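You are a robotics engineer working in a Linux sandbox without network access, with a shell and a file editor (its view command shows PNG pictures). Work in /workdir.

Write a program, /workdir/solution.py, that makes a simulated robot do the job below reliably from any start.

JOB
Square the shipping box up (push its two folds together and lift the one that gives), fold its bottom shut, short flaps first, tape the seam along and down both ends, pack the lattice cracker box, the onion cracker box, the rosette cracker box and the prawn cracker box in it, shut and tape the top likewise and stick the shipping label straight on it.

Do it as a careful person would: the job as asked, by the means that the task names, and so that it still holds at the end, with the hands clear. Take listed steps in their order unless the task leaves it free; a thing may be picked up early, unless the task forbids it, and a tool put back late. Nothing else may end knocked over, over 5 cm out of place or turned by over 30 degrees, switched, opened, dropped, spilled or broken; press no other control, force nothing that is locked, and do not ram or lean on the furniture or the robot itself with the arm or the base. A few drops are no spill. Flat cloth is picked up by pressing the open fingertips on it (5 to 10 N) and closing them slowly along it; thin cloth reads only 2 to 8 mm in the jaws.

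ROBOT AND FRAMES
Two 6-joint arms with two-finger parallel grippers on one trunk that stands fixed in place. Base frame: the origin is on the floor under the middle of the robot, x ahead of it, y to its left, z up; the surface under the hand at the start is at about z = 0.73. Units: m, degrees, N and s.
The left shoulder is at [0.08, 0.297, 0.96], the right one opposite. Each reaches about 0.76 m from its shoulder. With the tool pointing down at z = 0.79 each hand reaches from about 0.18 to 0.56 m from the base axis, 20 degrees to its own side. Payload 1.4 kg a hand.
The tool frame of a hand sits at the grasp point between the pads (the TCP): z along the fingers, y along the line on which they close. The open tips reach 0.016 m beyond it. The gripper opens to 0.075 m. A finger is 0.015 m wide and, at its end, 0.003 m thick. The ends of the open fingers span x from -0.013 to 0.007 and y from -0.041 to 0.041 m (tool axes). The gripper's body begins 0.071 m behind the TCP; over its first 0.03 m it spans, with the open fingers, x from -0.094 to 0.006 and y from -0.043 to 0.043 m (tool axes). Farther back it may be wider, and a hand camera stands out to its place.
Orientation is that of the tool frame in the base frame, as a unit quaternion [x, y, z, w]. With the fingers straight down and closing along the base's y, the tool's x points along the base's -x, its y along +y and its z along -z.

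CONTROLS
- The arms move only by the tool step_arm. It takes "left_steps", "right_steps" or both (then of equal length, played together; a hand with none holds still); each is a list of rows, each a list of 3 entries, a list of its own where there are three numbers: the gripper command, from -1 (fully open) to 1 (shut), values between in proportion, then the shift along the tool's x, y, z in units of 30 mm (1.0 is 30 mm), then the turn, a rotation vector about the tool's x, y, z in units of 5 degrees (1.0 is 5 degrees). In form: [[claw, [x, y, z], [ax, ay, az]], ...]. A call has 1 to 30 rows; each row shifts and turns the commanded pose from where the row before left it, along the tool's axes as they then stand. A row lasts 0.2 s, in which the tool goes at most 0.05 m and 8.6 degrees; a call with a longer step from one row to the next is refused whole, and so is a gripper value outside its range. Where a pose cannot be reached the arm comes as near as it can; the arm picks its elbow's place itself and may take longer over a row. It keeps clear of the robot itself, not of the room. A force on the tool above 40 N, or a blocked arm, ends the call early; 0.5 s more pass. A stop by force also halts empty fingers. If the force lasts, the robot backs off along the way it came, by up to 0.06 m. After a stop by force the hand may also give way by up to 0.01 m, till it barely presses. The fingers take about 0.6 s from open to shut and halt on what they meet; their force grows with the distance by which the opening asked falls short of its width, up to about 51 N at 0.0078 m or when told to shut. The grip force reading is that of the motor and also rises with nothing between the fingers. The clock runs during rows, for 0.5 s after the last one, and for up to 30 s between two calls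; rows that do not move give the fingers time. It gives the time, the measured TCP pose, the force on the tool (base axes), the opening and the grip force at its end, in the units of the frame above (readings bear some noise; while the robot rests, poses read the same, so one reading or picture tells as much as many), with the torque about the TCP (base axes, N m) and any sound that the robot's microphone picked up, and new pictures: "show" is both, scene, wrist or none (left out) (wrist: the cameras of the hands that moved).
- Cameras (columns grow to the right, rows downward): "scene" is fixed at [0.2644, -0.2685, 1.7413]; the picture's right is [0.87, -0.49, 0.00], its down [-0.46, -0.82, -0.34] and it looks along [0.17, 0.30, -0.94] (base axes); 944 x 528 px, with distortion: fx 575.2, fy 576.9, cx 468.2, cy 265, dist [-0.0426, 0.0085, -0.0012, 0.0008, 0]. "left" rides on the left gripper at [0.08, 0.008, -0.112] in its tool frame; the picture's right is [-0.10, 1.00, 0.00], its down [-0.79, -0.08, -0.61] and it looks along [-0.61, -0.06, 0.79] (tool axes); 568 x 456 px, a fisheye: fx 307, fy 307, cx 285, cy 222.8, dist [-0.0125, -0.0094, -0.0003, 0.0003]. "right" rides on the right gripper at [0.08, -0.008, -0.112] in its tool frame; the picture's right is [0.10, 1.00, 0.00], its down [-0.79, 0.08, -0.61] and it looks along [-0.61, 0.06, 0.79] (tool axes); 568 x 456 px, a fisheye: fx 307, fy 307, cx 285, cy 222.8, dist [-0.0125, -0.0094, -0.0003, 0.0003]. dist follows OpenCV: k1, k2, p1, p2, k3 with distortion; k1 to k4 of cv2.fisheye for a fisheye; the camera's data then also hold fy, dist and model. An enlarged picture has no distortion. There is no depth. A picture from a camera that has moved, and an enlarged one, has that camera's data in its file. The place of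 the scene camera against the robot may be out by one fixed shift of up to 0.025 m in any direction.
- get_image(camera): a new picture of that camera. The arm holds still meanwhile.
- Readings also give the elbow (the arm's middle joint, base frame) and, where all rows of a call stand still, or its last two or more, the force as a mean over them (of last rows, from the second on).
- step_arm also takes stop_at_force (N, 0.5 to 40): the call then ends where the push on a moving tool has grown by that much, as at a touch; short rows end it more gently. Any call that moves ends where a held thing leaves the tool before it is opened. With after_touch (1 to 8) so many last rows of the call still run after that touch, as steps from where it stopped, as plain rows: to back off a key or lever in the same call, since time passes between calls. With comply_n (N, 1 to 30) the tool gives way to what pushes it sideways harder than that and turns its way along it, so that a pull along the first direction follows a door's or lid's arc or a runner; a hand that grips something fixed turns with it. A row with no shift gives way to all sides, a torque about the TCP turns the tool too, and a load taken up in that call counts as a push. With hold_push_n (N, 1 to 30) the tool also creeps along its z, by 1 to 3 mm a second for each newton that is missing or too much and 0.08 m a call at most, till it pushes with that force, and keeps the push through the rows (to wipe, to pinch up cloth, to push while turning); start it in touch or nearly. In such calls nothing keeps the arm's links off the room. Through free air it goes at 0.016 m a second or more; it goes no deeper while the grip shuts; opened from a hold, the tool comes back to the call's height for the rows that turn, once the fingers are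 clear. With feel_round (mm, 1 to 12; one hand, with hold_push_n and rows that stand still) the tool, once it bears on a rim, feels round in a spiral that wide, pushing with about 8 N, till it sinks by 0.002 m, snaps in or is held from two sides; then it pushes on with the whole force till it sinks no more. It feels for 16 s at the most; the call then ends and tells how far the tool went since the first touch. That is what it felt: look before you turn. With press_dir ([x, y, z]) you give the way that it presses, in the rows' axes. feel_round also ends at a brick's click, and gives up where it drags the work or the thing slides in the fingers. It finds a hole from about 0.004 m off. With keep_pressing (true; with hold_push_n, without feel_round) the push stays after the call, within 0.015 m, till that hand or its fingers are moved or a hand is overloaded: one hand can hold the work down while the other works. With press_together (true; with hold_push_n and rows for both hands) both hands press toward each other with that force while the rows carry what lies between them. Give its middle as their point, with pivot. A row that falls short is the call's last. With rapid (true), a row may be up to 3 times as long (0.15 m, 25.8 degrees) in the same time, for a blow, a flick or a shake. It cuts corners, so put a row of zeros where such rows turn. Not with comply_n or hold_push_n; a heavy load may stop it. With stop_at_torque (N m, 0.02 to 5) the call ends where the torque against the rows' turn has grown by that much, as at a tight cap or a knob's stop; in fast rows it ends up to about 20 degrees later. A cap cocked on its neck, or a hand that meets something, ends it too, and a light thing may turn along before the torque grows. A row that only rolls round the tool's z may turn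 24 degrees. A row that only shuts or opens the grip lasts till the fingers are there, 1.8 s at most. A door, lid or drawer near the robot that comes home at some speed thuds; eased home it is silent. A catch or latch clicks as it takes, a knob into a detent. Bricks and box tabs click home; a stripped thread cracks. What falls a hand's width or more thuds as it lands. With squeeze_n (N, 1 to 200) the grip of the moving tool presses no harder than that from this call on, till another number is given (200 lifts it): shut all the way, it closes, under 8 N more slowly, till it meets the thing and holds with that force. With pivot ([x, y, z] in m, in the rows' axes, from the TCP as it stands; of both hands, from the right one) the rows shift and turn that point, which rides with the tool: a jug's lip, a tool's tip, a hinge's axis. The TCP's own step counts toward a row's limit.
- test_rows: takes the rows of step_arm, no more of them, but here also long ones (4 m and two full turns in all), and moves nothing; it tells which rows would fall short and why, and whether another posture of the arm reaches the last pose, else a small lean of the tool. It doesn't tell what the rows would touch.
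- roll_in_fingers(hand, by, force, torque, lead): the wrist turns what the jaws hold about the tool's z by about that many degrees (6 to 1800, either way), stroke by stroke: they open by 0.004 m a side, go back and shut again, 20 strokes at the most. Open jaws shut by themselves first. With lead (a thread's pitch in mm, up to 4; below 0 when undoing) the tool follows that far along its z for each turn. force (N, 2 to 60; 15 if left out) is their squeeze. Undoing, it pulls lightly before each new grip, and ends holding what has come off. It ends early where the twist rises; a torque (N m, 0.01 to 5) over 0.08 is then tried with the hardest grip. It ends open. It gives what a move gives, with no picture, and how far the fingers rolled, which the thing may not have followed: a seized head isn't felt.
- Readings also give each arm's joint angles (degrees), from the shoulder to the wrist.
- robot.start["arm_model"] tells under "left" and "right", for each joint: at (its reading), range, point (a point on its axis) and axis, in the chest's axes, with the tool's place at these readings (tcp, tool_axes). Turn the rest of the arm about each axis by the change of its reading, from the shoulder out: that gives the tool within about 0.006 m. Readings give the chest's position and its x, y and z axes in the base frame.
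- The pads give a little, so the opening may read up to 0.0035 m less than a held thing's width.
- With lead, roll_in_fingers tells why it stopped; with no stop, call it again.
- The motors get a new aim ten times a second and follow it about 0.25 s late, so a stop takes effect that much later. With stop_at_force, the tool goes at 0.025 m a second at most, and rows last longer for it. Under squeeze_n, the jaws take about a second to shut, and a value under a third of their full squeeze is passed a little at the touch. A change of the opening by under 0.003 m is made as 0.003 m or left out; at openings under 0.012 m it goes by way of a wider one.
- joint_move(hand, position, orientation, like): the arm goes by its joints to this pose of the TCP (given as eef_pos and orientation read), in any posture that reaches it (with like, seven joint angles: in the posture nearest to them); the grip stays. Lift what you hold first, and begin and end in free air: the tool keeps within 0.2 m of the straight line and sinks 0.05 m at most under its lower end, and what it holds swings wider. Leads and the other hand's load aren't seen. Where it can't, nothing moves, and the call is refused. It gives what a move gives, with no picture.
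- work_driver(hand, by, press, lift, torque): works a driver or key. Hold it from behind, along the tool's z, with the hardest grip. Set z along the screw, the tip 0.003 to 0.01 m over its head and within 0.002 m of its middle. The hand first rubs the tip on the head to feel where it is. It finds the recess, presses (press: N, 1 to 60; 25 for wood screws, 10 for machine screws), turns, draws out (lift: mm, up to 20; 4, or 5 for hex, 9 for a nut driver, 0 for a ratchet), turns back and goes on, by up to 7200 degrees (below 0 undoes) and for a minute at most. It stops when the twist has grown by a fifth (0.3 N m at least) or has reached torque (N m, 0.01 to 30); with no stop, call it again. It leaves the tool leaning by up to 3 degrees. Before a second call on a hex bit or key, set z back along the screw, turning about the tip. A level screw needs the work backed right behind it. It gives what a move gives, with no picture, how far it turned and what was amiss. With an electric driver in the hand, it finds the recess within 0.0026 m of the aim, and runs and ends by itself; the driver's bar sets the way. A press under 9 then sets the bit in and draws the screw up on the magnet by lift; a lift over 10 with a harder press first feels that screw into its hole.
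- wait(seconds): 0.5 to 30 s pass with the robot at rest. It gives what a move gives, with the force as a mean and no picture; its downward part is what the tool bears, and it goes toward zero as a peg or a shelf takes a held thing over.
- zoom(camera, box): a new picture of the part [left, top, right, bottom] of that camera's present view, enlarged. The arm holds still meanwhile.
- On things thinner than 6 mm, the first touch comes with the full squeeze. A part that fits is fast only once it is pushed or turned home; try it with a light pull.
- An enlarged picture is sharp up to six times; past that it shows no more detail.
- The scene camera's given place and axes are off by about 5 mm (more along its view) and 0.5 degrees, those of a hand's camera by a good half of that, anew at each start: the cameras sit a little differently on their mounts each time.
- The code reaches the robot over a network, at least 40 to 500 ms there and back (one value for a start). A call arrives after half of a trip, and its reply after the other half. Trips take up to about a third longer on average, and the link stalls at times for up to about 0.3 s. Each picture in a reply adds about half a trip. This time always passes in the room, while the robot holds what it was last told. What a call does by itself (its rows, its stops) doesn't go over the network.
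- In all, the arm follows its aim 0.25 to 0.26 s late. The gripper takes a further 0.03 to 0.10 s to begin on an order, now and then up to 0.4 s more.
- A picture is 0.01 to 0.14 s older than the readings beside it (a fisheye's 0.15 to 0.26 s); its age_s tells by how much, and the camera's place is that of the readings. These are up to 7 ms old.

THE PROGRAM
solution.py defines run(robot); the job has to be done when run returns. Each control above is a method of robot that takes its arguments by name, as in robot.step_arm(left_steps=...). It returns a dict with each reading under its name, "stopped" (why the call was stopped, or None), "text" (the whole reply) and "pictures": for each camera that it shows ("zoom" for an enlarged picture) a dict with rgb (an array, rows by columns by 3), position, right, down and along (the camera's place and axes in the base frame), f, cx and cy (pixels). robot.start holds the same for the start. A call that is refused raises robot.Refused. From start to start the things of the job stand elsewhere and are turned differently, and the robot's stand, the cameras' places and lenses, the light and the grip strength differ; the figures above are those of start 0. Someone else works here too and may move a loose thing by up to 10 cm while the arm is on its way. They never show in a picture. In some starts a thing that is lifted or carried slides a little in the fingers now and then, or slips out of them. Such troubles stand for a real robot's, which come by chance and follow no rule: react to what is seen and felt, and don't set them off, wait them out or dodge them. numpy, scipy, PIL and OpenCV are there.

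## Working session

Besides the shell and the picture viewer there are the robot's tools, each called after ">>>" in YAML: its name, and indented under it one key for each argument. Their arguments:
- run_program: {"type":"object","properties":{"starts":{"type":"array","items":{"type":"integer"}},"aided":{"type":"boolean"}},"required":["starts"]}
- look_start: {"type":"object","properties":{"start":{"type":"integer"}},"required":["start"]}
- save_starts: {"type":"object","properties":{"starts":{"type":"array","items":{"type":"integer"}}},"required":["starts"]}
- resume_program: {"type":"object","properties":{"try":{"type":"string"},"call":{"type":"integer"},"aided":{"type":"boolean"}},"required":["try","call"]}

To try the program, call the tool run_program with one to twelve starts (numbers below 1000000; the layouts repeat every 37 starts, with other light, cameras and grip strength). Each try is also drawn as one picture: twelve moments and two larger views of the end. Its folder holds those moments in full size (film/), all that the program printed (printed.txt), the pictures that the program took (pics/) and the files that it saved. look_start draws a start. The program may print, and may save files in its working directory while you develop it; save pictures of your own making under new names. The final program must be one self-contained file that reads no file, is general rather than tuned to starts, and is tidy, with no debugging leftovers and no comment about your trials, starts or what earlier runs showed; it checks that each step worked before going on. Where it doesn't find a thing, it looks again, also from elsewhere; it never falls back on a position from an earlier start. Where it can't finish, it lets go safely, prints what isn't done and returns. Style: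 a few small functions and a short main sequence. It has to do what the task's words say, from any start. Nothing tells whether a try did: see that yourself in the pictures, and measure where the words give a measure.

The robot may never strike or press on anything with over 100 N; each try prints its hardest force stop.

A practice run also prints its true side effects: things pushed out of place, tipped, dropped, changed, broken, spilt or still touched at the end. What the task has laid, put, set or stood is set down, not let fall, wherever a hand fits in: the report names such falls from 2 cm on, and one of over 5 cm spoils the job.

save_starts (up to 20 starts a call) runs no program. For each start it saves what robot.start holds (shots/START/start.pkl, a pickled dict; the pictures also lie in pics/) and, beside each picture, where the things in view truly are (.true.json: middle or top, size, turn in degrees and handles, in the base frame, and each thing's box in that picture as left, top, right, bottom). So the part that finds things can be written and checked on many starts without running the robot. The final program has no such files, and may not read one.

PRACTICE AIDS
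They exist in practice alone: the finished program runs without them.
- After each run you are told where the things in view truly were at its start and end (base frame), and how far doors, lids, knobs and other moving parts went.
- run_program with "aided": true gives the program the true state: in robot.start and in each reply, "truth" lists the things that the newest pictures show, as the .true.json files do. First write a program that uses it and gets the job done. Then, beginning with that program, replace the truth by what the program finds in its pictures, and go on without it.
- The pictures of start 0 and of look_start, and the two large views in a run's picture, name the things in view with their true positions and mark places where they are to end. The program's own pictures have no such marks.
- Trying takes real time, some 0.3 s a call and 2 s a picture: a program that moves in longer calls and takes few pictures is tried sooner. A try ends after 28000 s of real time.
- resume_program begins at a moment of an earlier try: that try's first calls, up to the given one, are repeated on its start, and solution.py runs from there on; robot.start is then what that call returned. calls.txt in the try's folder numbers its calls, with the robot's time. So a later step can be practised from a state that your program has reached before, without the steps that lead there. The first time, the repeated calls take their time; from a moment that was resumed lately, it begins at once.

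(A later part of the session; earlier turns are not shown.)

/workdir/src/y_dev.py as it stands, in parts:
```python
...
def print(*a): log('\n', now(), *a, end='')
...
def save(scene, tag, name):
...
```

```bash
cd /workdir && sed -n 520,1060p solution.py
```

```text
        p = self.picture
        k = p.get("dist", np.zeros(5))
        if p.get("model") == "fisheye":
            r = length(P[:, :2]) + 1e-12
            t = np.minimum(np.arctan2(r, P[:, 2]), 1.5)
            xy = P[:, :2] * (t * np.polyval(np.r_[k[::-1], 1], t * t) / r)[:, None]
        else:
            xy = np.clip(P[:, :2] / np.maximum(P[:, 2:], 1e-3), -1.6, 1.6)
            r = (xy * xy).sum(1, keepdims=True)
            xy = xy * (1 + k[0] * r + k[1] * r * r + 2 * xy @ [[k[3]], [k[2]]]) + r * [k[3], k[2]]
        return xy * [p["f"], p.get("fy", p["f"])] + [p["cx"], p["cy"]]

    def hide(self, points):
        P = place(inverse(self.T), points)
        P = P[P[:, 2] > 0.1 * length(P)]
        if len(P) > 2:
            cv2.fillConvexPoly(self.free, cv2.convexHull(self.pixels(P).astype(np.int32)), 0)

    def without(self, blocks):
        """A copy in which these blocks count as hidden."""
        view = copy.copy(self)
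        view.free = self.free.copy()
        for T, half in blocks:
            view.hide(place(T, grid(*[np.linspace(-1, 1, 4)] * 3) * half))
        return view

    def covered(self, blocks, colour, point):
        """The area, as far off as the point, on which blocks cover this colour, less that on which they cover others."""
        inside = (self.free - self.without(blocks).free) * self.usable([colour])
        return (inside * (2 * self.colour(colour) - 1)).sum() * (length(point - self.T[:3, 3]) / self.picture["f"]) ** 2

    def shades(self, P):
        """The brightness of those of the points that fall on free pixels."""
        uv = self.pixels(place(inverse(self.T), P))
        u, v = uv[((uv > 0) & (uv < self.size)).all(1)].astype(int).T
        return self.tones[v, u, 2][self.free[v, u] > 0.5]

    def hide_arm(self, arm, own):
        """Marks what an arm covers; of the camera's own arm, the gripper and the rim of the lens."""
        centres, radii = arm.spheres()
        parts = [range(18), (18, 19, 22, 23), (20, 21), (24, 25, 26), range(26, 31)] * (not own) + [range(31, len(radii))]
        ball = unit(grid(*[(-1, 1e-3, 1)] * 3))
        for part in map(list, parts):
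            self.hide((centres[part, None] + (radii[part, None, None] + 0.012 * (not own)) * ball).reshape(-1, 3))
        if own:
            gap = arm.width / 2
            hulls = [[(x, side * y, z) for back, z, thick in ((-0.015, 0.018, 0.006), (-0.055, -0.025, 0.014), (-0.094, -0.07, 0.03))
                      for x in (0.009, back) for y in (gap - 0.003, gap + thick)] for side in (1, -1)]
            for P in map(np.array, hulls + [grid((0.008, -0.094), (-0.05, 0.05), (-0.069, -0.11))]):
                self.hide(place(self.T @ inverse(arm.mount), ((2 * P[:, None] + P) / 3).reshape(-1, 3)))
            v, u = np.indices(self.free.shape)
            self.free *= np.hypot(u - self.picture["cx"], v - self.picture["cy"]) < 295

    def colour(self, name):
        return COLOURS[name](*np.moveaxis(self.tones, -1, 0)).astype(np.float32)

    def usable(self, colours):
        """Dark pixels count as hidden by the robot unless something dark is sought."""
        return self.free if "feeder" in colours else self.free * (1 - self.colour("dark"))

    def layers(self, colours):
        return [self.colour(name) for name in colours] + [self.tones[..., 2].copy(), self.usable(colours)]


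def moved(T, faces):
    out = faces @ T[:3, :3].T
    out[:, 0] += T[:3, 3]
    return out


def first_hit(faces, rays):
    """For each ray from the origin, the face that it meets first, or -1."""
    k = np.linalg.inv(faces.transpose(0, 2, 1) + 1e-9 * EYE) @ rays.T
    inside = (np.abs(k[:, 1:]) < k[:, :1]).all(1)
    return np.where(inside.any(0), np.where(inside, k[:, 0], 0).argmax(0), -1)


def border(faces, step):
    """Points round each face: its number, the weights of its three rows, and the row that runs along there."""
    rows = []
    for (k, face), i, side in itertools.product(enumerate(faces), (1, 2), (-1, 1)):
        n = int(np.clip(2 * length(face[i]) / step, 2, 24))
        along = np.c_[(np.arange(n) + 0.5) / n * 2 - 1, np.full(n, side)]
        rows.append(np.c_[np.full(n, k), np.ones(n), np.roll(along, i - 1, 1), np.full(n, i)])
    rows = np.vstack(rows)
    return rows[:, 0].astype(int), rows[:, 1:4], rows[:, 4].astype(int)


class Edges:
    """The borders of a model that one view shows, and how their pixels move with the model's parameters."""

    def __init__(self, view, shapes, step, colour, spacing):
        faces = shapes[0]
        k, weights, row = border(faces, spacing)
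        P, along = np.einsum("ni,nij->nj", weights, faces[k]), unit(faces[k, row])
        inward = unit(np.cross(P, along))
        inward *= 0.0015 * np.sign(((faces[k, 0] - P) * inward).sum(1, keepdims=True))
        uv = view.pixels(P)
        seen = (first_hit(faces, P + inward) == k) & (P[:, 2] > 0.02) & ((uv > 2) & (uv < view.size - 3)).all(1)
        k, weights, P, along, inward, uv = (v[seen] for v in (k, weights, P, along, inward, uv))
        behind = first_hit(faces, P - inward)
        self.view, self.uv, self.face, self.colour = view, uv, k, colour[k]
        self.outline = (behind < 0) | (colour[behind] != colour[k])
        normal = unit((view.pixels(P + 1e-3 * along) - uv)[:, ::-1] * [1, -1] + 1e-12)
        across = ((view.pixels(P + inward) - uv) * normal).sum(1)
        self.normal, self.scale = normal * np.sign(across)[:, None], np.abs(across) / 0.0015 + 1
        self.motion = np.stack([(view.pixels(np.einsum("ni,nij->nj", weights, s[k])) - uv) / step for s in shapes[1:]], -1)
        self.slope = np.einsum("ni,nip->np", self.normal, self.motion)

    def strength(self, uv, layers, gap):
        """How much the pixels uv look like these borders."""
        def sample(p):
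            p = np.clip(p, 0, self.view.size - 1).astype(np.float32)
            values = np.array([cv2.remap(layer, p, None, cv2.INTER_LINEAR) for layer in layers])
            return np.take_along_axis(values, self.colour[None, None], 0)[0], values[-2], values[-1]

        (inside, light, free), (outside, shade, free_too) = sample(uv + gap * self.normal), sample(uv - gap * self.normal)
        crease = 0.4 * inside * np.minimum(np.abs(light - shade) / 0.15, 1)
        return np.minimum(free, free_too) * np.where(self.outline, inside - outside, crease)


class Fit:
    """Fits shape(x), an array of faces, to views, starting at most reach off.

    Leaves x, the nudges of the cameras, the covariance of both, how many points of the outline were found,
    and their share of those that should have been.
    """

    def __init__(self, shape, colours, guess, spread, views, reach=0.02, spacing=0.012):
        self.shape, self.views, self.spacing, self.n = shape, views, spacing, len(guess)
        names = sorted(set(colours))
        self.colour = np.array([names.index(name) for name in colours])
        self.guess = np.r_[guess, np.zeros(6 * len(views))]
        self.spread = np.concatenate([spread] + [view.spread for view in views])
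        self.state, self.information = np.zeros(len(self.guess)), np.eye(len(self.guess))
        self.layers = {view: view.layers(names) for view in views}
        while reach > 0.002:
            self.scatter(reach)
            reach *= 0.55
        for window in (0.005, 0.004, 0.003, 0.002):
            self.polish(window)
        values = self.guess + self.state * self.spread
        self.x, self.nudges = values[:self.n], values[self.n:].reshape(-1, 6)
        self.covariance = np.linalg.inv(self.information) * np.outer(self.spread, self.spread)

    def edges(self):
        values = self.guess + self.spread * (self.state + 1e-3 * np.eye(len(self.state) + 1, len(self.state), -1))
        shapes = [self.shape(v[:self.n]) for v in values[:self.n + 1]]
        found = []
        for i, view in enumerate(self.views):
            own = self.n + 6 * i + np.arange(6)
            eyes = [inverse(nudged(view.T, values[j, own])) for j in np.r_[0, own + 1]]
            edge = Edges(view, [moved(eyes[0], s) for s in shapes] + [moved(eye, shapes[0]) for eye in eyes[1:]],
                         1e-3, self.colour, self.spacing)
            columns = np.eye(len(self.state))[np.r_[np.arange(self.n), own]]
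            edge.motion, edge.slope = edge.motion @ columns, edge.slope @ columns
            found += [edge] * (len(edge.uv) > 3)
        return found

    def scatter(self, reach):
        """Tries random changes of about this size on blurred pictures and keeps the best."""
        edges = self.edges()
        if not edges:
            return
        slope = np.vstack([e.slope / e.scale[:, None] for e in edges])
        stiffness, modes = np.linalg.eigh(slope.T @ slope / len(slope) * 4 / reach ** 2)
        modes = modes / np.sqrt(1 + np.abs(stiffness)) * (stiffness > 0.05)
        gaps = [max(1.2, 0.3 * reach * np.median(e.scale)) for e in edges]
        blurred = [[cv2.GaussianBlur(m, (0, 0), 0.7 * gap) for m in self.layers[e.view]] for e, gap in zip(edges, gaps)]
        best = np.zeros(len(self.state))
        for size in (1, 0.6, 0.35):
            tries = best + size * RANDOM.normal(size=(300, len(best))) @ modes.T * (np.arange(300) > 0)[:, None]
            score = sum(e.strength(e.uv + np.moveaxis(e.motion @ tries.T, -1, 0), layers, gap).sum(1)
                        for e, layers, gap in zip(edges, blurred, gaps))
            best = tries[np.argsort(0.004 * len(slope) * ((self.state + tries) ** 2).sum(1) - score)[:8]].mean(0)
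        self.state += best

    def polish(self, window):
        """Pulls each border point to the strongest edge beside it, by weighted least squares."""
        self.information, pull = np.eye(len(self.state)), -self.state
        self.hits, self.sought = np.zeros((2, len(self.colour)))
        for e in self.edges():
            offsets = np.linspace(-1, 1, 25)[:, None] * np.maximum(window * e.scale, 2)
            strength = e.strength(e.uv + offsets[..., None] * e.normal, self.layers[e.view], 1.5)
            peak = np.maximum(strength - 0.7 * strength.max(0), 0) + 1e-9
            offset, noise = (peak * offsets).sum(0) / peak.sum(0), 0.7 + 0.001 * e.scale
            weight = np.maximum(strength.max(0), 0) / (1 + (offset / noise / 1.5) ** 2) / noise ** 2 / 3
            self.information += e.slope.T @ (weight[:, None] * e.slope)
            pull = pull + e.slope.T @ (weight * offset)
            u, v = np.clip(e.uv + np.array([[[-3]], [[3]]]) * e.normal, 0, e.view.size - 1).astype(int).T
            counts = e.outline & (self.layers[e.view][-1][v, u].min(1) > 0.5)
            np.add.at(self.sought, e.face, counts)
            np.add.at(self.hits, e.face, counts & (strength.max(0) > 0.3))
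        self.state += np.linalg.solve(self.information, pull)
        self.share = self.hits.sum() / (self.sought.sum() + 5)


def search(views, model, z, spots, penalty=0.4, samples=150):
    """Yields spots at which the model's colours, seen from above, match the views, the best first."""
    faces, colours = model
    area, eye, cell, corner = length(np.cross(faces[:, 1], faces[:, 2])), np.array([-0.1, 0.01, 2]), 0.004, np.array([-0.3, -1.2])
    k = RANDOM.choice(len(faces), 3000, p=area / area.sum())
    P = np.einsum("ni,nij->nj", np.c_[np.ones(len(k)), RANDOM.uniform(-1, 1, (len(k), 2))], faces[k])
    top = np.flatnonzero(first_hit(moved(pose(-eye), faces), P - eye) == k)[:samples]
    groups, maps = [(colours[face], round(height / 0.03)) for face, height in zip(k[top], P[top, 2])], []
    cells = grid(np.arange(1.5, 400, 4), np.arange(1.5, 500, 4), [0]) * cell + [*corner, z]
    for group in sorted(set(groups)):
        Q, match = P[top][[g == group for g in groups]], 0
        for view in views:
            uv = view.pixels(place(inverse(view.T), cells + Q[:, 2].mean() * Z)).astype(np.float32).reshape(100, 125, 2)
            evidence = ((1 + penalty) * view.colour(group[0]) - penalty) * view.usable(colours)
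            match = match + cv2.remap(evidence, cv2.resize(uv, (500, 400)), None, cv2.INTER_LINEAR)
        maps.append((Q[:, :2], cv2.GaussianBlur(np.clip(match, -penalty, 1), (0, 0), 1.0)))

    def score(spots):
        total = 0
        for Q, match in maps:
            ij = np.round((spin(2, spots[:, 2])[:, :2, :2] @ Q.T + (spots[:, :2] - corner)[..., None]) / cell).astype(int)
            total = total + match[np.clip(ij[:, 0], 0, 399), np.clip(ij[:, 1], 0, 499)].sum(1)
        return total

    scores = np.concatenate([score(part) for part in np.array_split(spots, 20)])
    while scores.max() > -samples:
        spot = spots[scores.argmax()]
        scores[(length(spots[:, :2] - spot[:2]) < 0.05) & (abs(wrapped(spots[:, 2] - spot[2])) < 40)] = -samples
        near = spot + grid(*[np.linspace(-1, 1, 7)] * 3) * [0.015, 0.015, 12]
        yield near[score(near).argmax()]


# ---------------------------------------------------------------- the things' shapes

def brick(half, centre=(0, 0, 0)):
    H = np.diag(half)
    return np.array([[s * H[i] + centre, H[i - 1], H[i - 2]] for i in range(3) for s in (1, -1)])


def sheet(x, y, half_x, half_y, z=0.):
    return np.array([[(x, y, z), half_x * X, half_y * Y]])


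def disc(centre, radius):
    return np.array([[centre + 1e-8 * a * Z, radius * toward(a), 0.176 * radius * toward(a + 90)] for a in range(0, 180, 20)])


def model(*parts):
    return np.vstack([faces for faces, _ in parts]), [colour for faces, colour in parts for _ in faces]


def carton(shear=90, upper=(0, 0, 0, 0), lower=(0, 0, 0, 0)):
    """The box's faces: for the left, right, near and far wall in turn, the wall, its upper and its lower flap."""
    across, faces = toward(shear), []
    walls = ((-0.111 * X, -across, 0.081, 0.047), (0.111 * X, across, 0.081, 0.047),
             (-0.081 * across, X, 0.111, 0.051), (0.081 * across, -X, 0.111, 0.051))
    for (middle, run, half, hinge), *angles in zip(walls, upper, lower):
        faces.append([middle, half * run, hinge * Z])
        for end, (along, inward, _) in zip((Z, -Z), toward(angles)):
            out = 0.04 * (along * end + inward * np.cross(Z, run))
            faces.append([middle + hinge * end + out, (half - 0.003) * run, out])
    return np.array(faces)


def cracker_model(colour):
    return model((np.delete(brick((0.0425, 0.027, 0.019)), 4, 0), colour), (sheet(0, -0.0065, 0.0425, 0.0205, 0.019), colour),
                 (sheet(0, 0.0205, 0.0425, 0.0065, 0.019), "band"))


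def rim(x, y):
    return np.vstack([sheet(s * x, 0, 0.03, y) for s in (1, -1)] + [sheet(0, s * y, x, 0.03) for s in (1, -1)])


CRACKERS = ("lattice", "onion", "rosette", "prawn")
HUB, ROLLER = np.array([0.1245, 0.026, 0]), np.array([0.229, -0.034, 0])
DRUM = np.array([[HUB + 0.051 * toward(a), 0.0137 * toward(a + 90), 0.025 * Z] for a in range(0, 360, 30)])
TAPE = np.array([[(0.194, 0.006, 0), (0.025, -0.045, 0), 0.024 * Z]])
LEAF = 0.149 * spin(1, 27)[:, 2]
LYING, HALF_TURN = pose(R=spin(0, 90)), pose(R=spin(2, 180))
GUN_OUTLINE = np.vstack([grid((-0.06, 0, 0.06), [0], [0]), HUB + 0.055 * toward(np.arange(0, 360, 45)), ROLLER + [0.015, 0, 0]])
< truncated lines 278-305 >
...cene:
    """The cameras' calibration and the frames of the things on the table."""

    def __init__(self, rig):
        self.rig, self.at, self.home, self.tone, self.box = rig, {}, {}, {}, None
        self.form, self.aside, self.misses = dict(THINGS), {}, dict.fromkeys(THINGS, 0)
        self.eye, self.eye_spread = camera_pose(rig.robot.start["pictures"]["scene"]), (0.5, 0.012)

    def blocks(self, *but):
        """The room that the things and the two walls beside the table take; until they are known, all but the nearest room."""
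        if not self.at:
            return [(pose(R=spin(2, heading)) @ pose((distance + 0.1, 0, 1)), np.array([0.1, 1.5, 1]))
                    for heading, distance in ((-45, 0.62), (0, 0.62), (45, 0.6), (90, 0.45))] + [(pose((0.5, 0, TABLE)), np.array([1, 1, 0.085]))]
        blocks = [(T @ pose(self.form[name][2]), np.array(self.form[name][3]))
                  for name, T in self.at.items() if name not in but + ("table",)]
        walls = [((0, 0.72, 0.5), (1.5, 0.1, 1)), ((0.48, 0, 0.5), (0.1, 1.5, 1))] * ("walls" not in but)
        blocks += self.box.blocks() if self.box and "box" not in but else []
        return blocks + [(self.at["table"] @ pose(p), np.array(half)) for p, half in walls]

    def room(self, frames, outline, but=(), overhang=0.03):
        """Scores frames of a thing by how far its outline is from other things, the trunk and the table's edge."""
        P = place(frames, outline) * [1, 1, 0] + 0.75 * Z
        gap = overhang - block_gap(P, 0, (self.at["table"], TABLE_TOP))
        for block in self.blocks(*but) + [(raised(TRUNK[0], -0.07), TRUNK[1])] * ("trunk" not in but):
            gap = np.minimum(gap, block_gap(P, 0, block))
        return 500 * gap.min(-1)

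    def views(self, target):
        """Pictures from the scene camera and from each hand whose camera faces the target."""
        arms = [arm for arm in self.rig.arms if unit(place(inverse(arm.pose @ arm.mount), target))[2] > 0.6]
        return [self.view(arm) for arm in [None] + arms]

    def transit(self, arm, goal, width=None, but=(), **options):
        self.rig.transit(arm, goal, self.blocks(*but), width, **options)

    def view(self, arm=None, spread=(0.6, 0.0025)):
        """A new picture from a hand's camera or, with no arm, from the scene camera."""
        name = arm.name if arm else "scene"
        picture = self.rig.robot.get_image(camera=name)["pictures"][name]
        view = View(picture, arm.pose @ arm.mount if arm else self.eye, spread if arm else self.eye_spread, self.tone.get(name, 0.))
        for each in self.rig.arms:
            view.hide_arm(each, each is arm)
        return view

    def balance(self, name, views):
        """Takes the tone of the bare table as a camera's zero."""
        tones = []
        for view in views:
            uv = view.pixels(place(inverse(view.T), grid(np.arange(0.36, 0.62, 0.005), np.arange(-0.5, 0.2, 0.005), [TABLE])))
            u, v = uv[((uv > 0) & (uv < view.size)).all(1)].astype(int).T
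            tones += list(view.tones[v, u][view.free[v, u] > 0.5])
        tones = np.array([t for t in tones if t[1] - t[0] > 0.05])
        check(len(tones) > 100, "the %s camera does not show the table" % name)
        self.tone[name] = np.median(tones[tones[:, 2] > np.percentile(tones[:, 2], 90) - 0.3], 0)
        for view in views:
            view.tones -= self.tone[name]

    def everywhere(self, name):
        """The spots on the table at which a thing may lie."""
        if name == "leaflet":
            spots = grid(np.arange(-0.05, 0.19, 0.015), np.arange(-0.3, 0.3, 0.015), range(-25, 26, 5))
        else:
            step, turn, most = dict(flat=(0.025, 10, 180), gun=(0.018, 9, 180), label=(0.014, 15, 75)).get(name, (0.014, 24, 180))
            spots = grid(np.arange(-0.38, 0.3, step), np.arange(-0.6, 0.6, step), range(-most, most, turn))
        return np.c_[place(self.at["table"], spots * [1, 1, 0])[:, :2], spots[:, 2] + heading_of(self.at["table"])]

    def candidates(self, name, form, views, spots):
        """Fits one form of a thing at the spots where it seems to be; its first faces have to show, as they tell its heading."""
        (faces, colours), z, middle, half = form
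        others, fits = self.blocks(name, "walls"), []
        for spot in itertools.islice(search([view.without(others) for view in views], (faces, colours), z, spots), 9):
            T = level(spot, z) @ pose(middle)
            seeing = [view.without([(B, size) for B, size in others if B[2, 3] < FLAT + 0.005 or
                                    length((B - view.T)[:3, 3]) < length((T - view.T)[:3, 3])]) for view in views]
            seeing.sort(key=lambda view: -len(view.shades(place(T, grid(*[(-1, 0, 1)] * 3) * half))) / (0.6 + length((T - view.T)[:3, 3])))
            fit = Fit(lambda x: moved(level(x, z), faces), colours, spot, (0.02, 0.02, 15), seeing[:5], max(0.012, max(half) / 6), 0.008)
            fits.append((fit.share * (fit.covariance[2, 2] < 2.5 ** 2 and fit.hits[:7].sum() > 7), fit.x, form))
            if len(fits) > (name in CRACKERS) and max(share for share, _, _ in fits) > (0.7 if len(fits) < 4 else 0.55):
                break
        return fits

    def find(self, name, views, spots=None):
        """Looks for a thing at the spots, or all over the table, and notes its frame if it shows well enough.

        A thing that has been touched or lost may lie on another of its faces.
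        """
        forms = [THINGS[name]] + FALLEN.get(name, []) * (name in self.aside)
        fits = [fit for form in forms for fit in self.candidates(name, form, views, self.everywhere(name) if spots is None else spots)]
        share, spot, form = max(fits, key=lambda fit: fit[0] + 0.04 * (fit[2] is self.form[name]))
        if share < 0.5:
            return False
        self.at[name], self.form[name] = level(spot, form[1]), form
        if name == "flat":
            self.at[name] = lengthwise(views, self.at[name])
        return True

    def recheck(self, name):
        """Looks at a thing again before it is touched, and returns how far it is from where it was."""
        before, ((faces, colours), _, middle, _) = self.at[name], self.form[name]
        views = self.views(place(before, np.array(middle)))
        near = grid(*[np.linspace(-1, 1, 5)] * 3) * [0.015, 0.015, 8] + spot_of(before)
        around = grid(*[np.arange(-0.13, 0.13, 0.013)] * 2, range(-180, 180, 12)) + spot_of(before)
        if not (self.find(name, views, near) or Fit(lambda x: moved(before, faces), colours, [], [], views, 0.005).share > 0.6
                or self.find(name, views, around)):
            aims, self.aside[name] = [arm.aim for arm in self.rig.arms], before
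            self.seek(name)
            if apart(self.at[name], before) < 0.03:
                for arm, aim in zip(self.rig.arms, aims):
                    self.transit(arm, aim)
        return apart(self.at[name], before)

    def whole(self, names):
        """A model of the named things as they stand."""
        return model(*[(moved(self.at[n], faces[None]), colour) for n in names for faces, colour in zip(*THINGS[n][0])])

    def refine(self, views):
        """Fits all known things to the views at once; the first view is the scene camera's, which is corrected too."""
        names = list(self.at)
        fit = Fit(lambda x: np.vstack([moved(level(spot, THINGS[n][1]), THINGS[n][0][0]) for n, spot in zip(names, x.reshape(-1, 3))]),
                  self.whole(names)[1], np.concatenate([spot_of(self.at[n]) for n in names]), (0.02, 0.02, 5) * len(names), views, 0)
        self.at = {n: level(spot, THINGS[n][1]) for n, spot in zip(names, fit.x.reshape(-1, 3))}
        self.eye = views[0].T = nudged(views[0].T, fit.nudges[0])

    def postures(self, arm, count, targets, liked=()):
        """Unlike poses of a hand from which its camera shows the targets, and from some of them the liked points."""
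        share = RANDOM.uniform(size=(6, 6000))
        R = down(arm.side * (45 - 135 * share[0]), 65 * share[1]) @ spin(2, 220 * share[2] - 110)
        T = pose(np.c_[0.15 + 0.4 * share[3], arm.side * (0.55 * share[4] - 0.1), 0.88 + 0.14 * share[5]], R)
        rays = unit(place(inverse(T @ arm.mount), np.array([*targets, *liked])))
        seen = (rays[..., 2] > 0.72) & (rays[..., 1] < 0.2)
        T = T[(arm.margin(T) > 10) & seen[:, :len(targets)].all(1) & (seen.all(1) | (RANDOM.uniform(size=len(T)) < 0.03))]
        T = T[arm.clearance(T, self.blocks(), OPEN, self.rig.other(arm).spheres(), 0.8) > 0.04]
        check(len(T), "the %s hand has no room to look" % arm.name)
        q, chosen = arm.ik(T), [0]
        while len(chosen) < count:
            chosen.append(length(q[:, None] - q[chosen]).min(1).argmax())
        return T[sorted(set(chosen), key=lambda i: q[i, 5])]

    def calibrate(self, shots, names, rounds):
        """Finds the joints' offsets and the cameras' seats from hand pictures of these things, which it shifts to suit."""
        faces, colours = self.whole(names)
        spread = np.r_[([2] * 5 + [3] + [0.3] * 3 + [0.003] * 3) * 2, 0.03, 0.03, 3]
        z = np.r_[np.concatenate([np.r_[arm.offset, arm.seat] for arm in self.rig.arms]), 0, 0, 0] / spread

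        def predicted(z, arm, q):
            own = (z * spread)[12 * (arm.side < 0):][:12]
            return inverse(level((z * spread)[24:], 0)) @ arm.fk(q + own[:6]) @ arm.camera @ nudged(pose(), own[6:])

        for reach, start in rounds:
            sights = []
            for arm, q, view in shots:
                view.T, view.spread = predicted(z, arm, q), np.repeat(start, 3)
                fit = Fit(lambda x: faces, colours, [], [], [view], reach, 0.02)
                weight = np.linalg.cholesky(np.linalg.inv(fit.covariance + np.diag(np.repeat((0.35, 0.0015), 3) ** 2))).T
                sights += [(arm, q, nudged(view.T, fit.nudges[0]), weight)] * bool(fit.share > 0.55)
            z = least_squares(lambda z: np.concatenate([z] + [w @ difference(predicted(z, arm, q), T) for arm, q, T, w in sights]),
                              z, loss="soft_l1", f_scale=1.5, max_nfev=10).x
        world = level((z * spread)[24:], 0)
        self.eye, self.at = world @ self.eye, {name: world @ T for name, T in self.at.items()}
        for arm, q, view in shots:
            view.T, view.spread = world @ predicted(z, arm, q), np.repeat((0.6, 0.0025), 3)
        for arm, own in zip(self.rig.arms, (z * spread)[:24].reshape(2, 12)):
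            check(sum(sight[0] is arm for sight in sights) > 1, "the %s camera does not show the things" % arm.name)
            change, arm.offset, arm.seat = own[:6] - arm.offset, own[:6], own[6:]
            arm.q, arm.aim = arm.q + change, arm.fk(arm.ik(arm.aim) + change)

    def park(self, arm):
        """Folds an arm up out of the way."""
        self.transit(arm, arm.fk(arm.folded))

    def watch(self, arm, T, width=None):
        """Takes a hand aside, to where its camera overlooks the work in frame T."""
        x, y, z, pitch = grid((0.31, 0.27, 0.35, 0.22, 0.17), (0.38, 0.33, 0.28, 0.22, 0.16), (0.98, 1.03), (42, 32, 22)).T
        poses = pose(np.c_[x, T[1, 3] + y * arm.side, z], down(-arm.side * np.degrees(np.arctan2(y, T[0, 3] - x)), pitch))
        cost = 150 * np.maximum(0.34 - np.hypot(y, T[0, 3] - x), 0) + (42 - pitch) / 10
        self.transit(arm, arm.easiest(pose(), poses, self.blocks(), cost=cost)[0], width)

    def look_around(self):
        """Pictures from each hand in unlike postures, and one from the scene camera with the arms pieced out."""
        shots, overviews = [], []
        for arm in self.rig.arms:
            self.park(arm)
        for arm, far in zip(self.rig.arms, ((0.5, 0.2, TABLE), (0.3, -0.45, TABLE))):
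            for i, T in enumerate(self.postures(arm, 7, [(0.43, -0.16, TABLE)], [far])):
                self.transit(arm, T)
                self.rig.grip(arm, OPEN, 1)
                shots.append((arm, arm.q, self.view(arm)))
                overviews += [self.view()] if i % 2 == 0 else []
            self.balance(arm.name, [view for owner, _, view in shots if owner is arm])
            self.park(arm)
        overview = self.view()
        for view in overviews:
            overview.tones = np.where(overview.free[..., None] > 0, overview.tones, view.tones)
            overview.free = np.maximum(overview.free, view.free)
        self.balance("scene", [overview])
        return shots, overview

    def survey(self):
        """Finds everything, and calibrates the arms and cameras on the way."""
        shots, overview = self.look_around()
        views = [overview] + [view for _, _, view in shots]
        spots = grid(np.arange(0.2, 0.7, 0.025), np.arange(-0.5, 0.2, 0.025), range(-180, 0, 10))
        self.at["flat"] = level(next(search(views, *THINGS["flat"][:2], spots, 1)), THINGS["flat"][1])
        self.calibrate(shots, ["flat"], ((0.05, (3, 0.015)), (0.02, (1.5, 0.007))))
        faces, colours = self.whole(["flat"])
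        overview.T = nudged(overview.T, Fit(lambda x: faces, colours, [], [], [overview], 0.04).nudges[0])
        spots = grid(np.arange(0.3, 0.85, 0.02), np.arange(-0.55, 0.1, 0.02), range(-60, 20, 3))
        spot = next(search(views, TABLE_RIM, TABLE, spots, 1, 400))
        self.at["table"] = level(Fit(lambda x: moved(level(x, TABLE), THINGS["table"][0][0]), ["table"], spot, (0.03, 0.03, 3), views, 0, 0.03).x, TABLE)
        missing = [name for name in list(THINGS)[1:] if not self.find(name, views)]
        self.refine(views)
        self.calibrate(shots, [name for name in self.at if name not in ("table", "leaflet")], ((0.008, (1, 0.005)),))
        overview.T = self.eye
        self.refine(views)
        self.eye_spread = (0.08, 0.001)
        for name in missing:
            self.find(name, views) or self.seek(name)
        self.home = dict(self.at)

    def seek(self, name):
        """Looks for a thing again, from the scene camera and with the hands over one part of the table after another."""
        parts = [(arm, arm.side * across) for arm in self.rig.arms for across in (0.4, 0.1)]
        for arm, across in parts[2:] + parts[:2] if name == "gun" else parts:
            if len(arm.held) == 0 and arm.jaws > 0.05:
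                views = []
                for T in self.postures(arm, 2, [place(self.at["table"], (-0.2, across, 0))]):
                    self.rig.transit(arm, T, self.blocks(name))
                    views.append(self.view(arm))
                self.park(arm)
                if self.find(name, views + [self.view()]):
                    return
        raise Trouble("the %s was not found" % name)

# ---------------------------------------------------------------- hand poses in the box's frame
# Side 1 is the left hand and the left end of the box, side -1 the right.

FLAT, STANDING, UPRIGHT = THINGS["flat"][1], 0.861, 0.786
```

```bash
cd /workdir && cat > /tmp/m1.py <<'EOF'
import sys,glob
from PIL import Image
d=sys.argv[1]; pat=sys.argv[2:]
fs=[]
for p in pat: fs+=sorted(glob.glob('/workdir/runs/%s/pics/%s.png'%(d,p)))
ims=[Image.open(f).convert('RGB') for f in fs]
W=4; w,h=420,337
out=Image.new('RGB',(W*w,((len(ims)+W-1)//W)*h))
for i,im in enumerate(ims):
    im.thumbnail((w,h)); out.paste(im,((i%W)*w,(i//W)*h))
out.save('/workdir/pics/a.png'); print([f.split('/')[-1] for f in fs])
EOF
python3 /tmp/m1.py 148_start301 '0[0-3]*_left' '008_scene' '063_scene' '037_right' '041_right'
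```

```text
['000_left.png', '007_left.png', '011_left.png', '015_left.png', '019_left.png', '023_left.png', '027_left.png', '031_left.png', '008_scene.png', '063_scene.png', '037_right.png', '041_right.png']
```

View /workdir/pics/a.png

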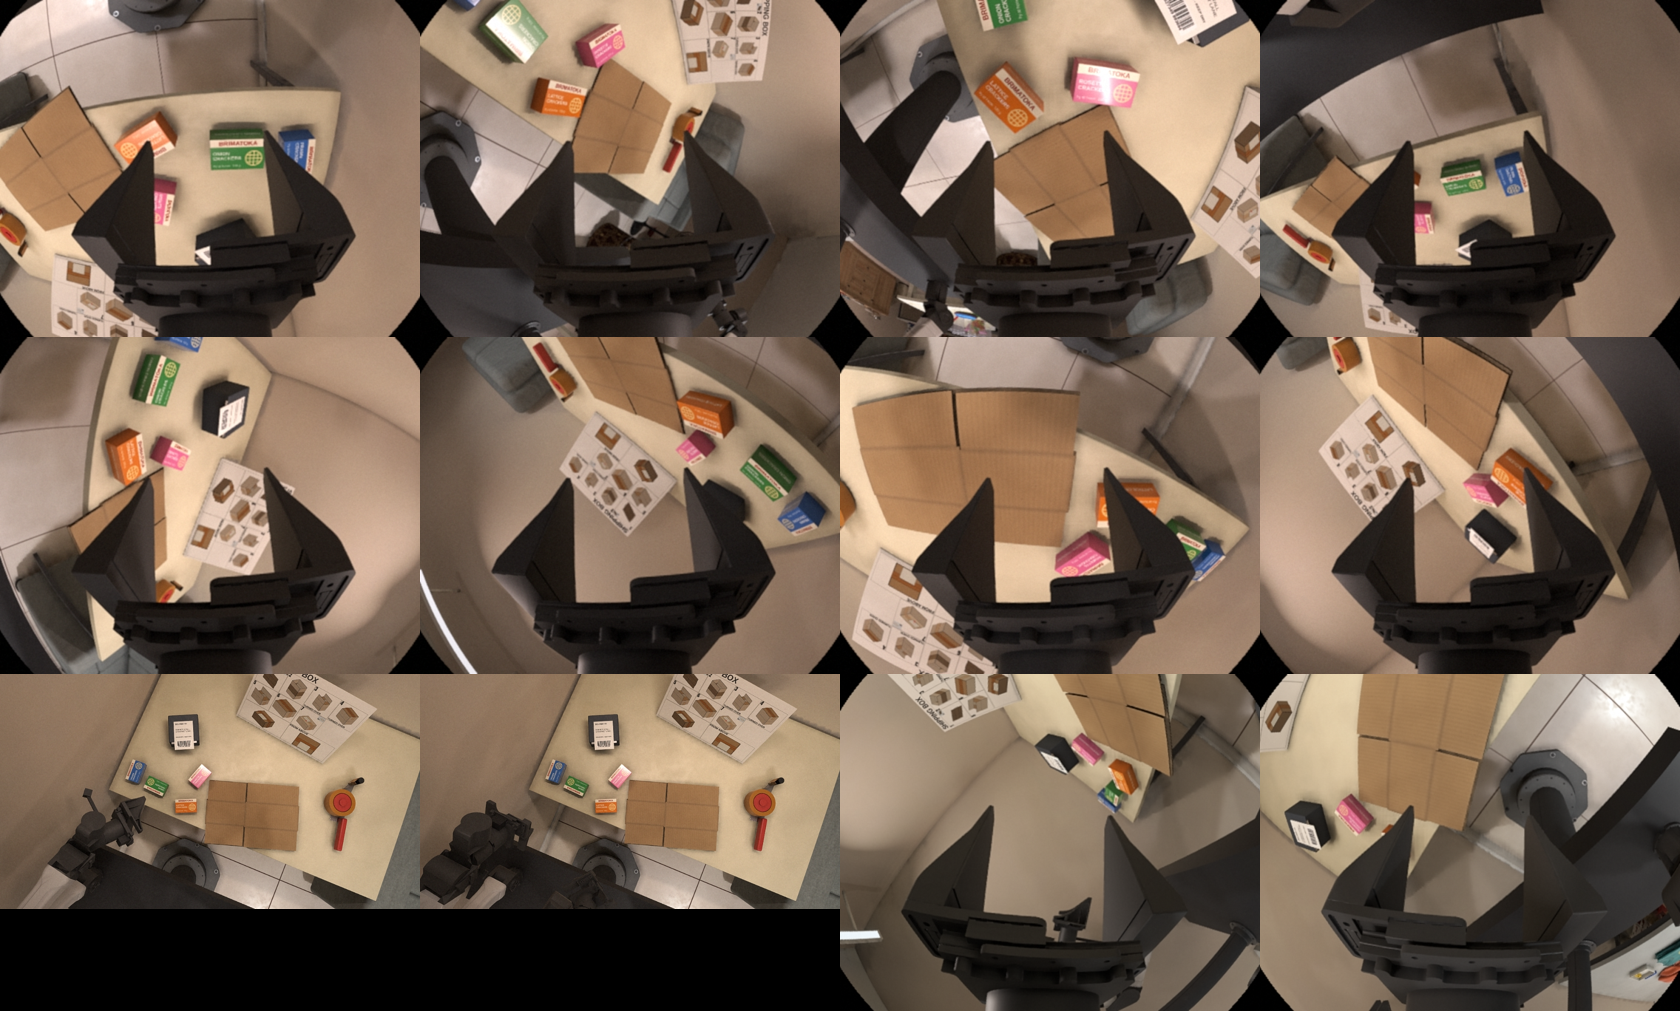

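```bash
cd /workdir && ls dev /tmp/*.py | tr '\n' ' '; cat dev/b.sh; cat src/z_main.py; wc src/y_dev.py; cat runs/148_start301/pics/007_left.json | head -50
```

```text
/tmp/a1.py /tmp/a2.py /tmp/a3.py /tmp/c1.py /tmp/c2.py /tmp/c3.py /tmp/c4.py /tmp/c5.py /tmp/c6.py /tmp/c7.py /tmp/c8.py /tmp/c9.py /tmp/d1.py /tmp/d2.py /tmp/dry.py /tmp/e.py /tmp/e1.py /tmp/e2.py /tmp/e3.py /tmp/e4.py /tmp/e5.py /tmp/e6.py /tmp/ed.py /tmp/ex0.py /tmp/ex1.py /tmp/ex2.py /tmp/ex3.py /tmp/final_A.py /tmp/g1.py /tmp/g2.py /tmp/g3.py /tmp/g4.py /tmp/g5.py /tmp/h2.py /tmp/h2o.py /tmp/hd.py /tmp/k1.py /tmp/k10.py /tmp/k11.py /tmp/k12.py /tmp/k2.py /tmp/k3.py /tmp/k3o.py /tmp/k4.py /tmp/k5.py /tmp/k6.py /tmp/k7.py /tmp/k8.py /tmp/k8o.py /tmp/k9.py /tmp/k9o.py /tmp/m1.py /tmp/o1.py /tmp/o2.py /tmp/o3.py /tmp/p1.py /tmp/p1o.py /tmp/p2.py /tmp/p3.py /tmp/p4.py /tmp/p5.py /tmp/p6.py /tmp/pb.py /tmp/pb2.py /tmp/pb3.py /tmp/pb4.py /tmp/plt.py /tmp/probe.py /tmp/probe2.py /tmp/q.py /tmp/q1.py /tmp/q2.py /tmp/s1.py /tmp/s2.py /tmp/s3.py /tmp/s4.py /tmp/s5.py /tmp/s6.py /tmp/st.py /tmp/sv.py /tmp/t.py /tmp/t1.py /tmp/t10.py /tmp/t11.py /tmp/t12.py /tmp/t13.py /tmp/t14.py /tmp/t15.py /tmp/t16.py /tmp/t17.py /tmp/t2.py /tmp/t20.py /tmp/t21.py /tmp/t3.py /tmp/t4.py /tmp/t5.py /tmp/t6.py /tmp/t7.py /tmp/t8.py /tmp/t9.py /tmp/top.py /tmp/top2.py /tmp/u1.py /tmp/u2.py /tmp/v1.py /tmp/v2.py /tmp/v3.py /tmp/v4.py /tmp/v5.py /tmp/x.py /tmp/x1.py /tmp/x2.py  dev: b.sh build.sh calchk.py cam.py col.py crop.py e1.py e10.py e11.py e12.py e13.py e14.py e15.py e16.py e17.py e18.py e19.py e2.py e20.py e21.py e22.py e23.py e24.py e25.py e26.py e27.py e28.py e29.py e3.py e30.py e31.py e32.py e33.py e34.py e35.py e36.py e37.py e38.py e39.py e4.py e40.py e5.py e6.py e7.py e8.py e9.py fl.py g.sh gun.py gunshape.py kin.py l.sh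 last.sh lb.py lib0.py mk.sh mk7.sh mont.py o.sh pk.py pl.py s.sh steps.py top.py tp.py vis.py vis2.py vk.py #!/bin/bash
# b.sh LAST_STEP [RUN FIRST_STEP]: dev build
cd /workdir/src; { cat [a-x]_*.py y_dev.py; echo "LAST_STEP = $1"; if [ -n "$2" ]; then echo "RESUME = ('$2', $3)"; else echo "RESUME = None"; fi; echo "TRACE.update('$TRACE'.split())"; [ -n "$EXTRA" ] && cat $EXTRA; cat z_main.py; } > ../solution.py; python3 -c "import ast;ast.parse(open('../solution.py').read())"
if [ -n "$2" ]; then python3 - "$2" "$3" <<'P'
import sys,glob,pickle
for r in sys.argv[1].split(','):
  for f in sorted(glob.glob(f'/workdir/runs/{r}_start*/state_{sys.argv[2]}.pkl')):
    t=pickle.load(open(f,'rb'))['t']; d=f.rsplit('/',1)[0]
    L=[(abs(float(l.split()[1])-t),int(l.split()[0])) for l in open(d+'/calls.txt') if l.split()[0].isdigit()]
    print(d.split('/')[-1],'call',min(L)[1],end='; ')
print()
P
fi

class Enough(BaseException): pass
SEEN = []
def succeeds(action, subject):
    subject.rig.stops = 0
    if BOX:
        f = sys._getframe(1); f = f if "number" in f.f_locals else f.f_back
        n = f.f_locals["number"]; tag = n + 50 * (action is recover)
        save(subject.scene, tag + 100 * SEEN.count(tag), action.__name__); SEEN.append(tag)
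        if n > LAST_STEP or sum(t >= 50 for t in SEEN) > MOST: raise Enough
    try: action(subject)
    except Trouble as e:
        log("\n", now(), "Trouble:", e, *["%s" % f.name for f in traceback.extract_tb(e.__traceback__)[1:4]], end=""); return False
    return True
def run(robot):
    try:
        if RESUME:
            states = [pickle.load(open(f, "rb")) for r in RESUME[0].split(",") for f in glob.glob("/workdir/runs/%s_start*/state_%d.pkl" % (r, RESUME[1]))]
            scene = restore(robot, min(states, key=lambda d: sum(length(d[h]["reading"][:3, 3] - robot.start[h + "_eef_pos"]) for h in ("left", "right")) + abs(d["t"] - robot.start["time"]) * 1e-4)); number = RESUME[1] % 100
        else:
            scene = Scene(Rig(Spy(robot))); check(any(succeeds(Scene.survey, scene) for _ in range(2)), "no survey"); log("\n", *[n[:3] + " " + off(n, T) + ";" for n, T in scene.at.items()], end="")
            Box(scene, scene.at.pop("flat") @ LYING, 2); number = 0
        BOX[:] = [scene.box]
        if number >= 50: scene.rig.stops = 0; recover(scene.box); number = due(scene.box, number - 50)
        log("\n== 99", "DONE" if not work(scene.box, number) else "UNDONE", now(), end="")
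    except Enough: pass
    except Exception as e:
        log("\n", now(), "EXC", repr(e), *["%s:%d" % (f.name, f.lineno) for f in traceback.extract_tb(e.__traceback__)[1:]]); scene.view()
    log()
  168  1588 11230 src/y_dev.py
```

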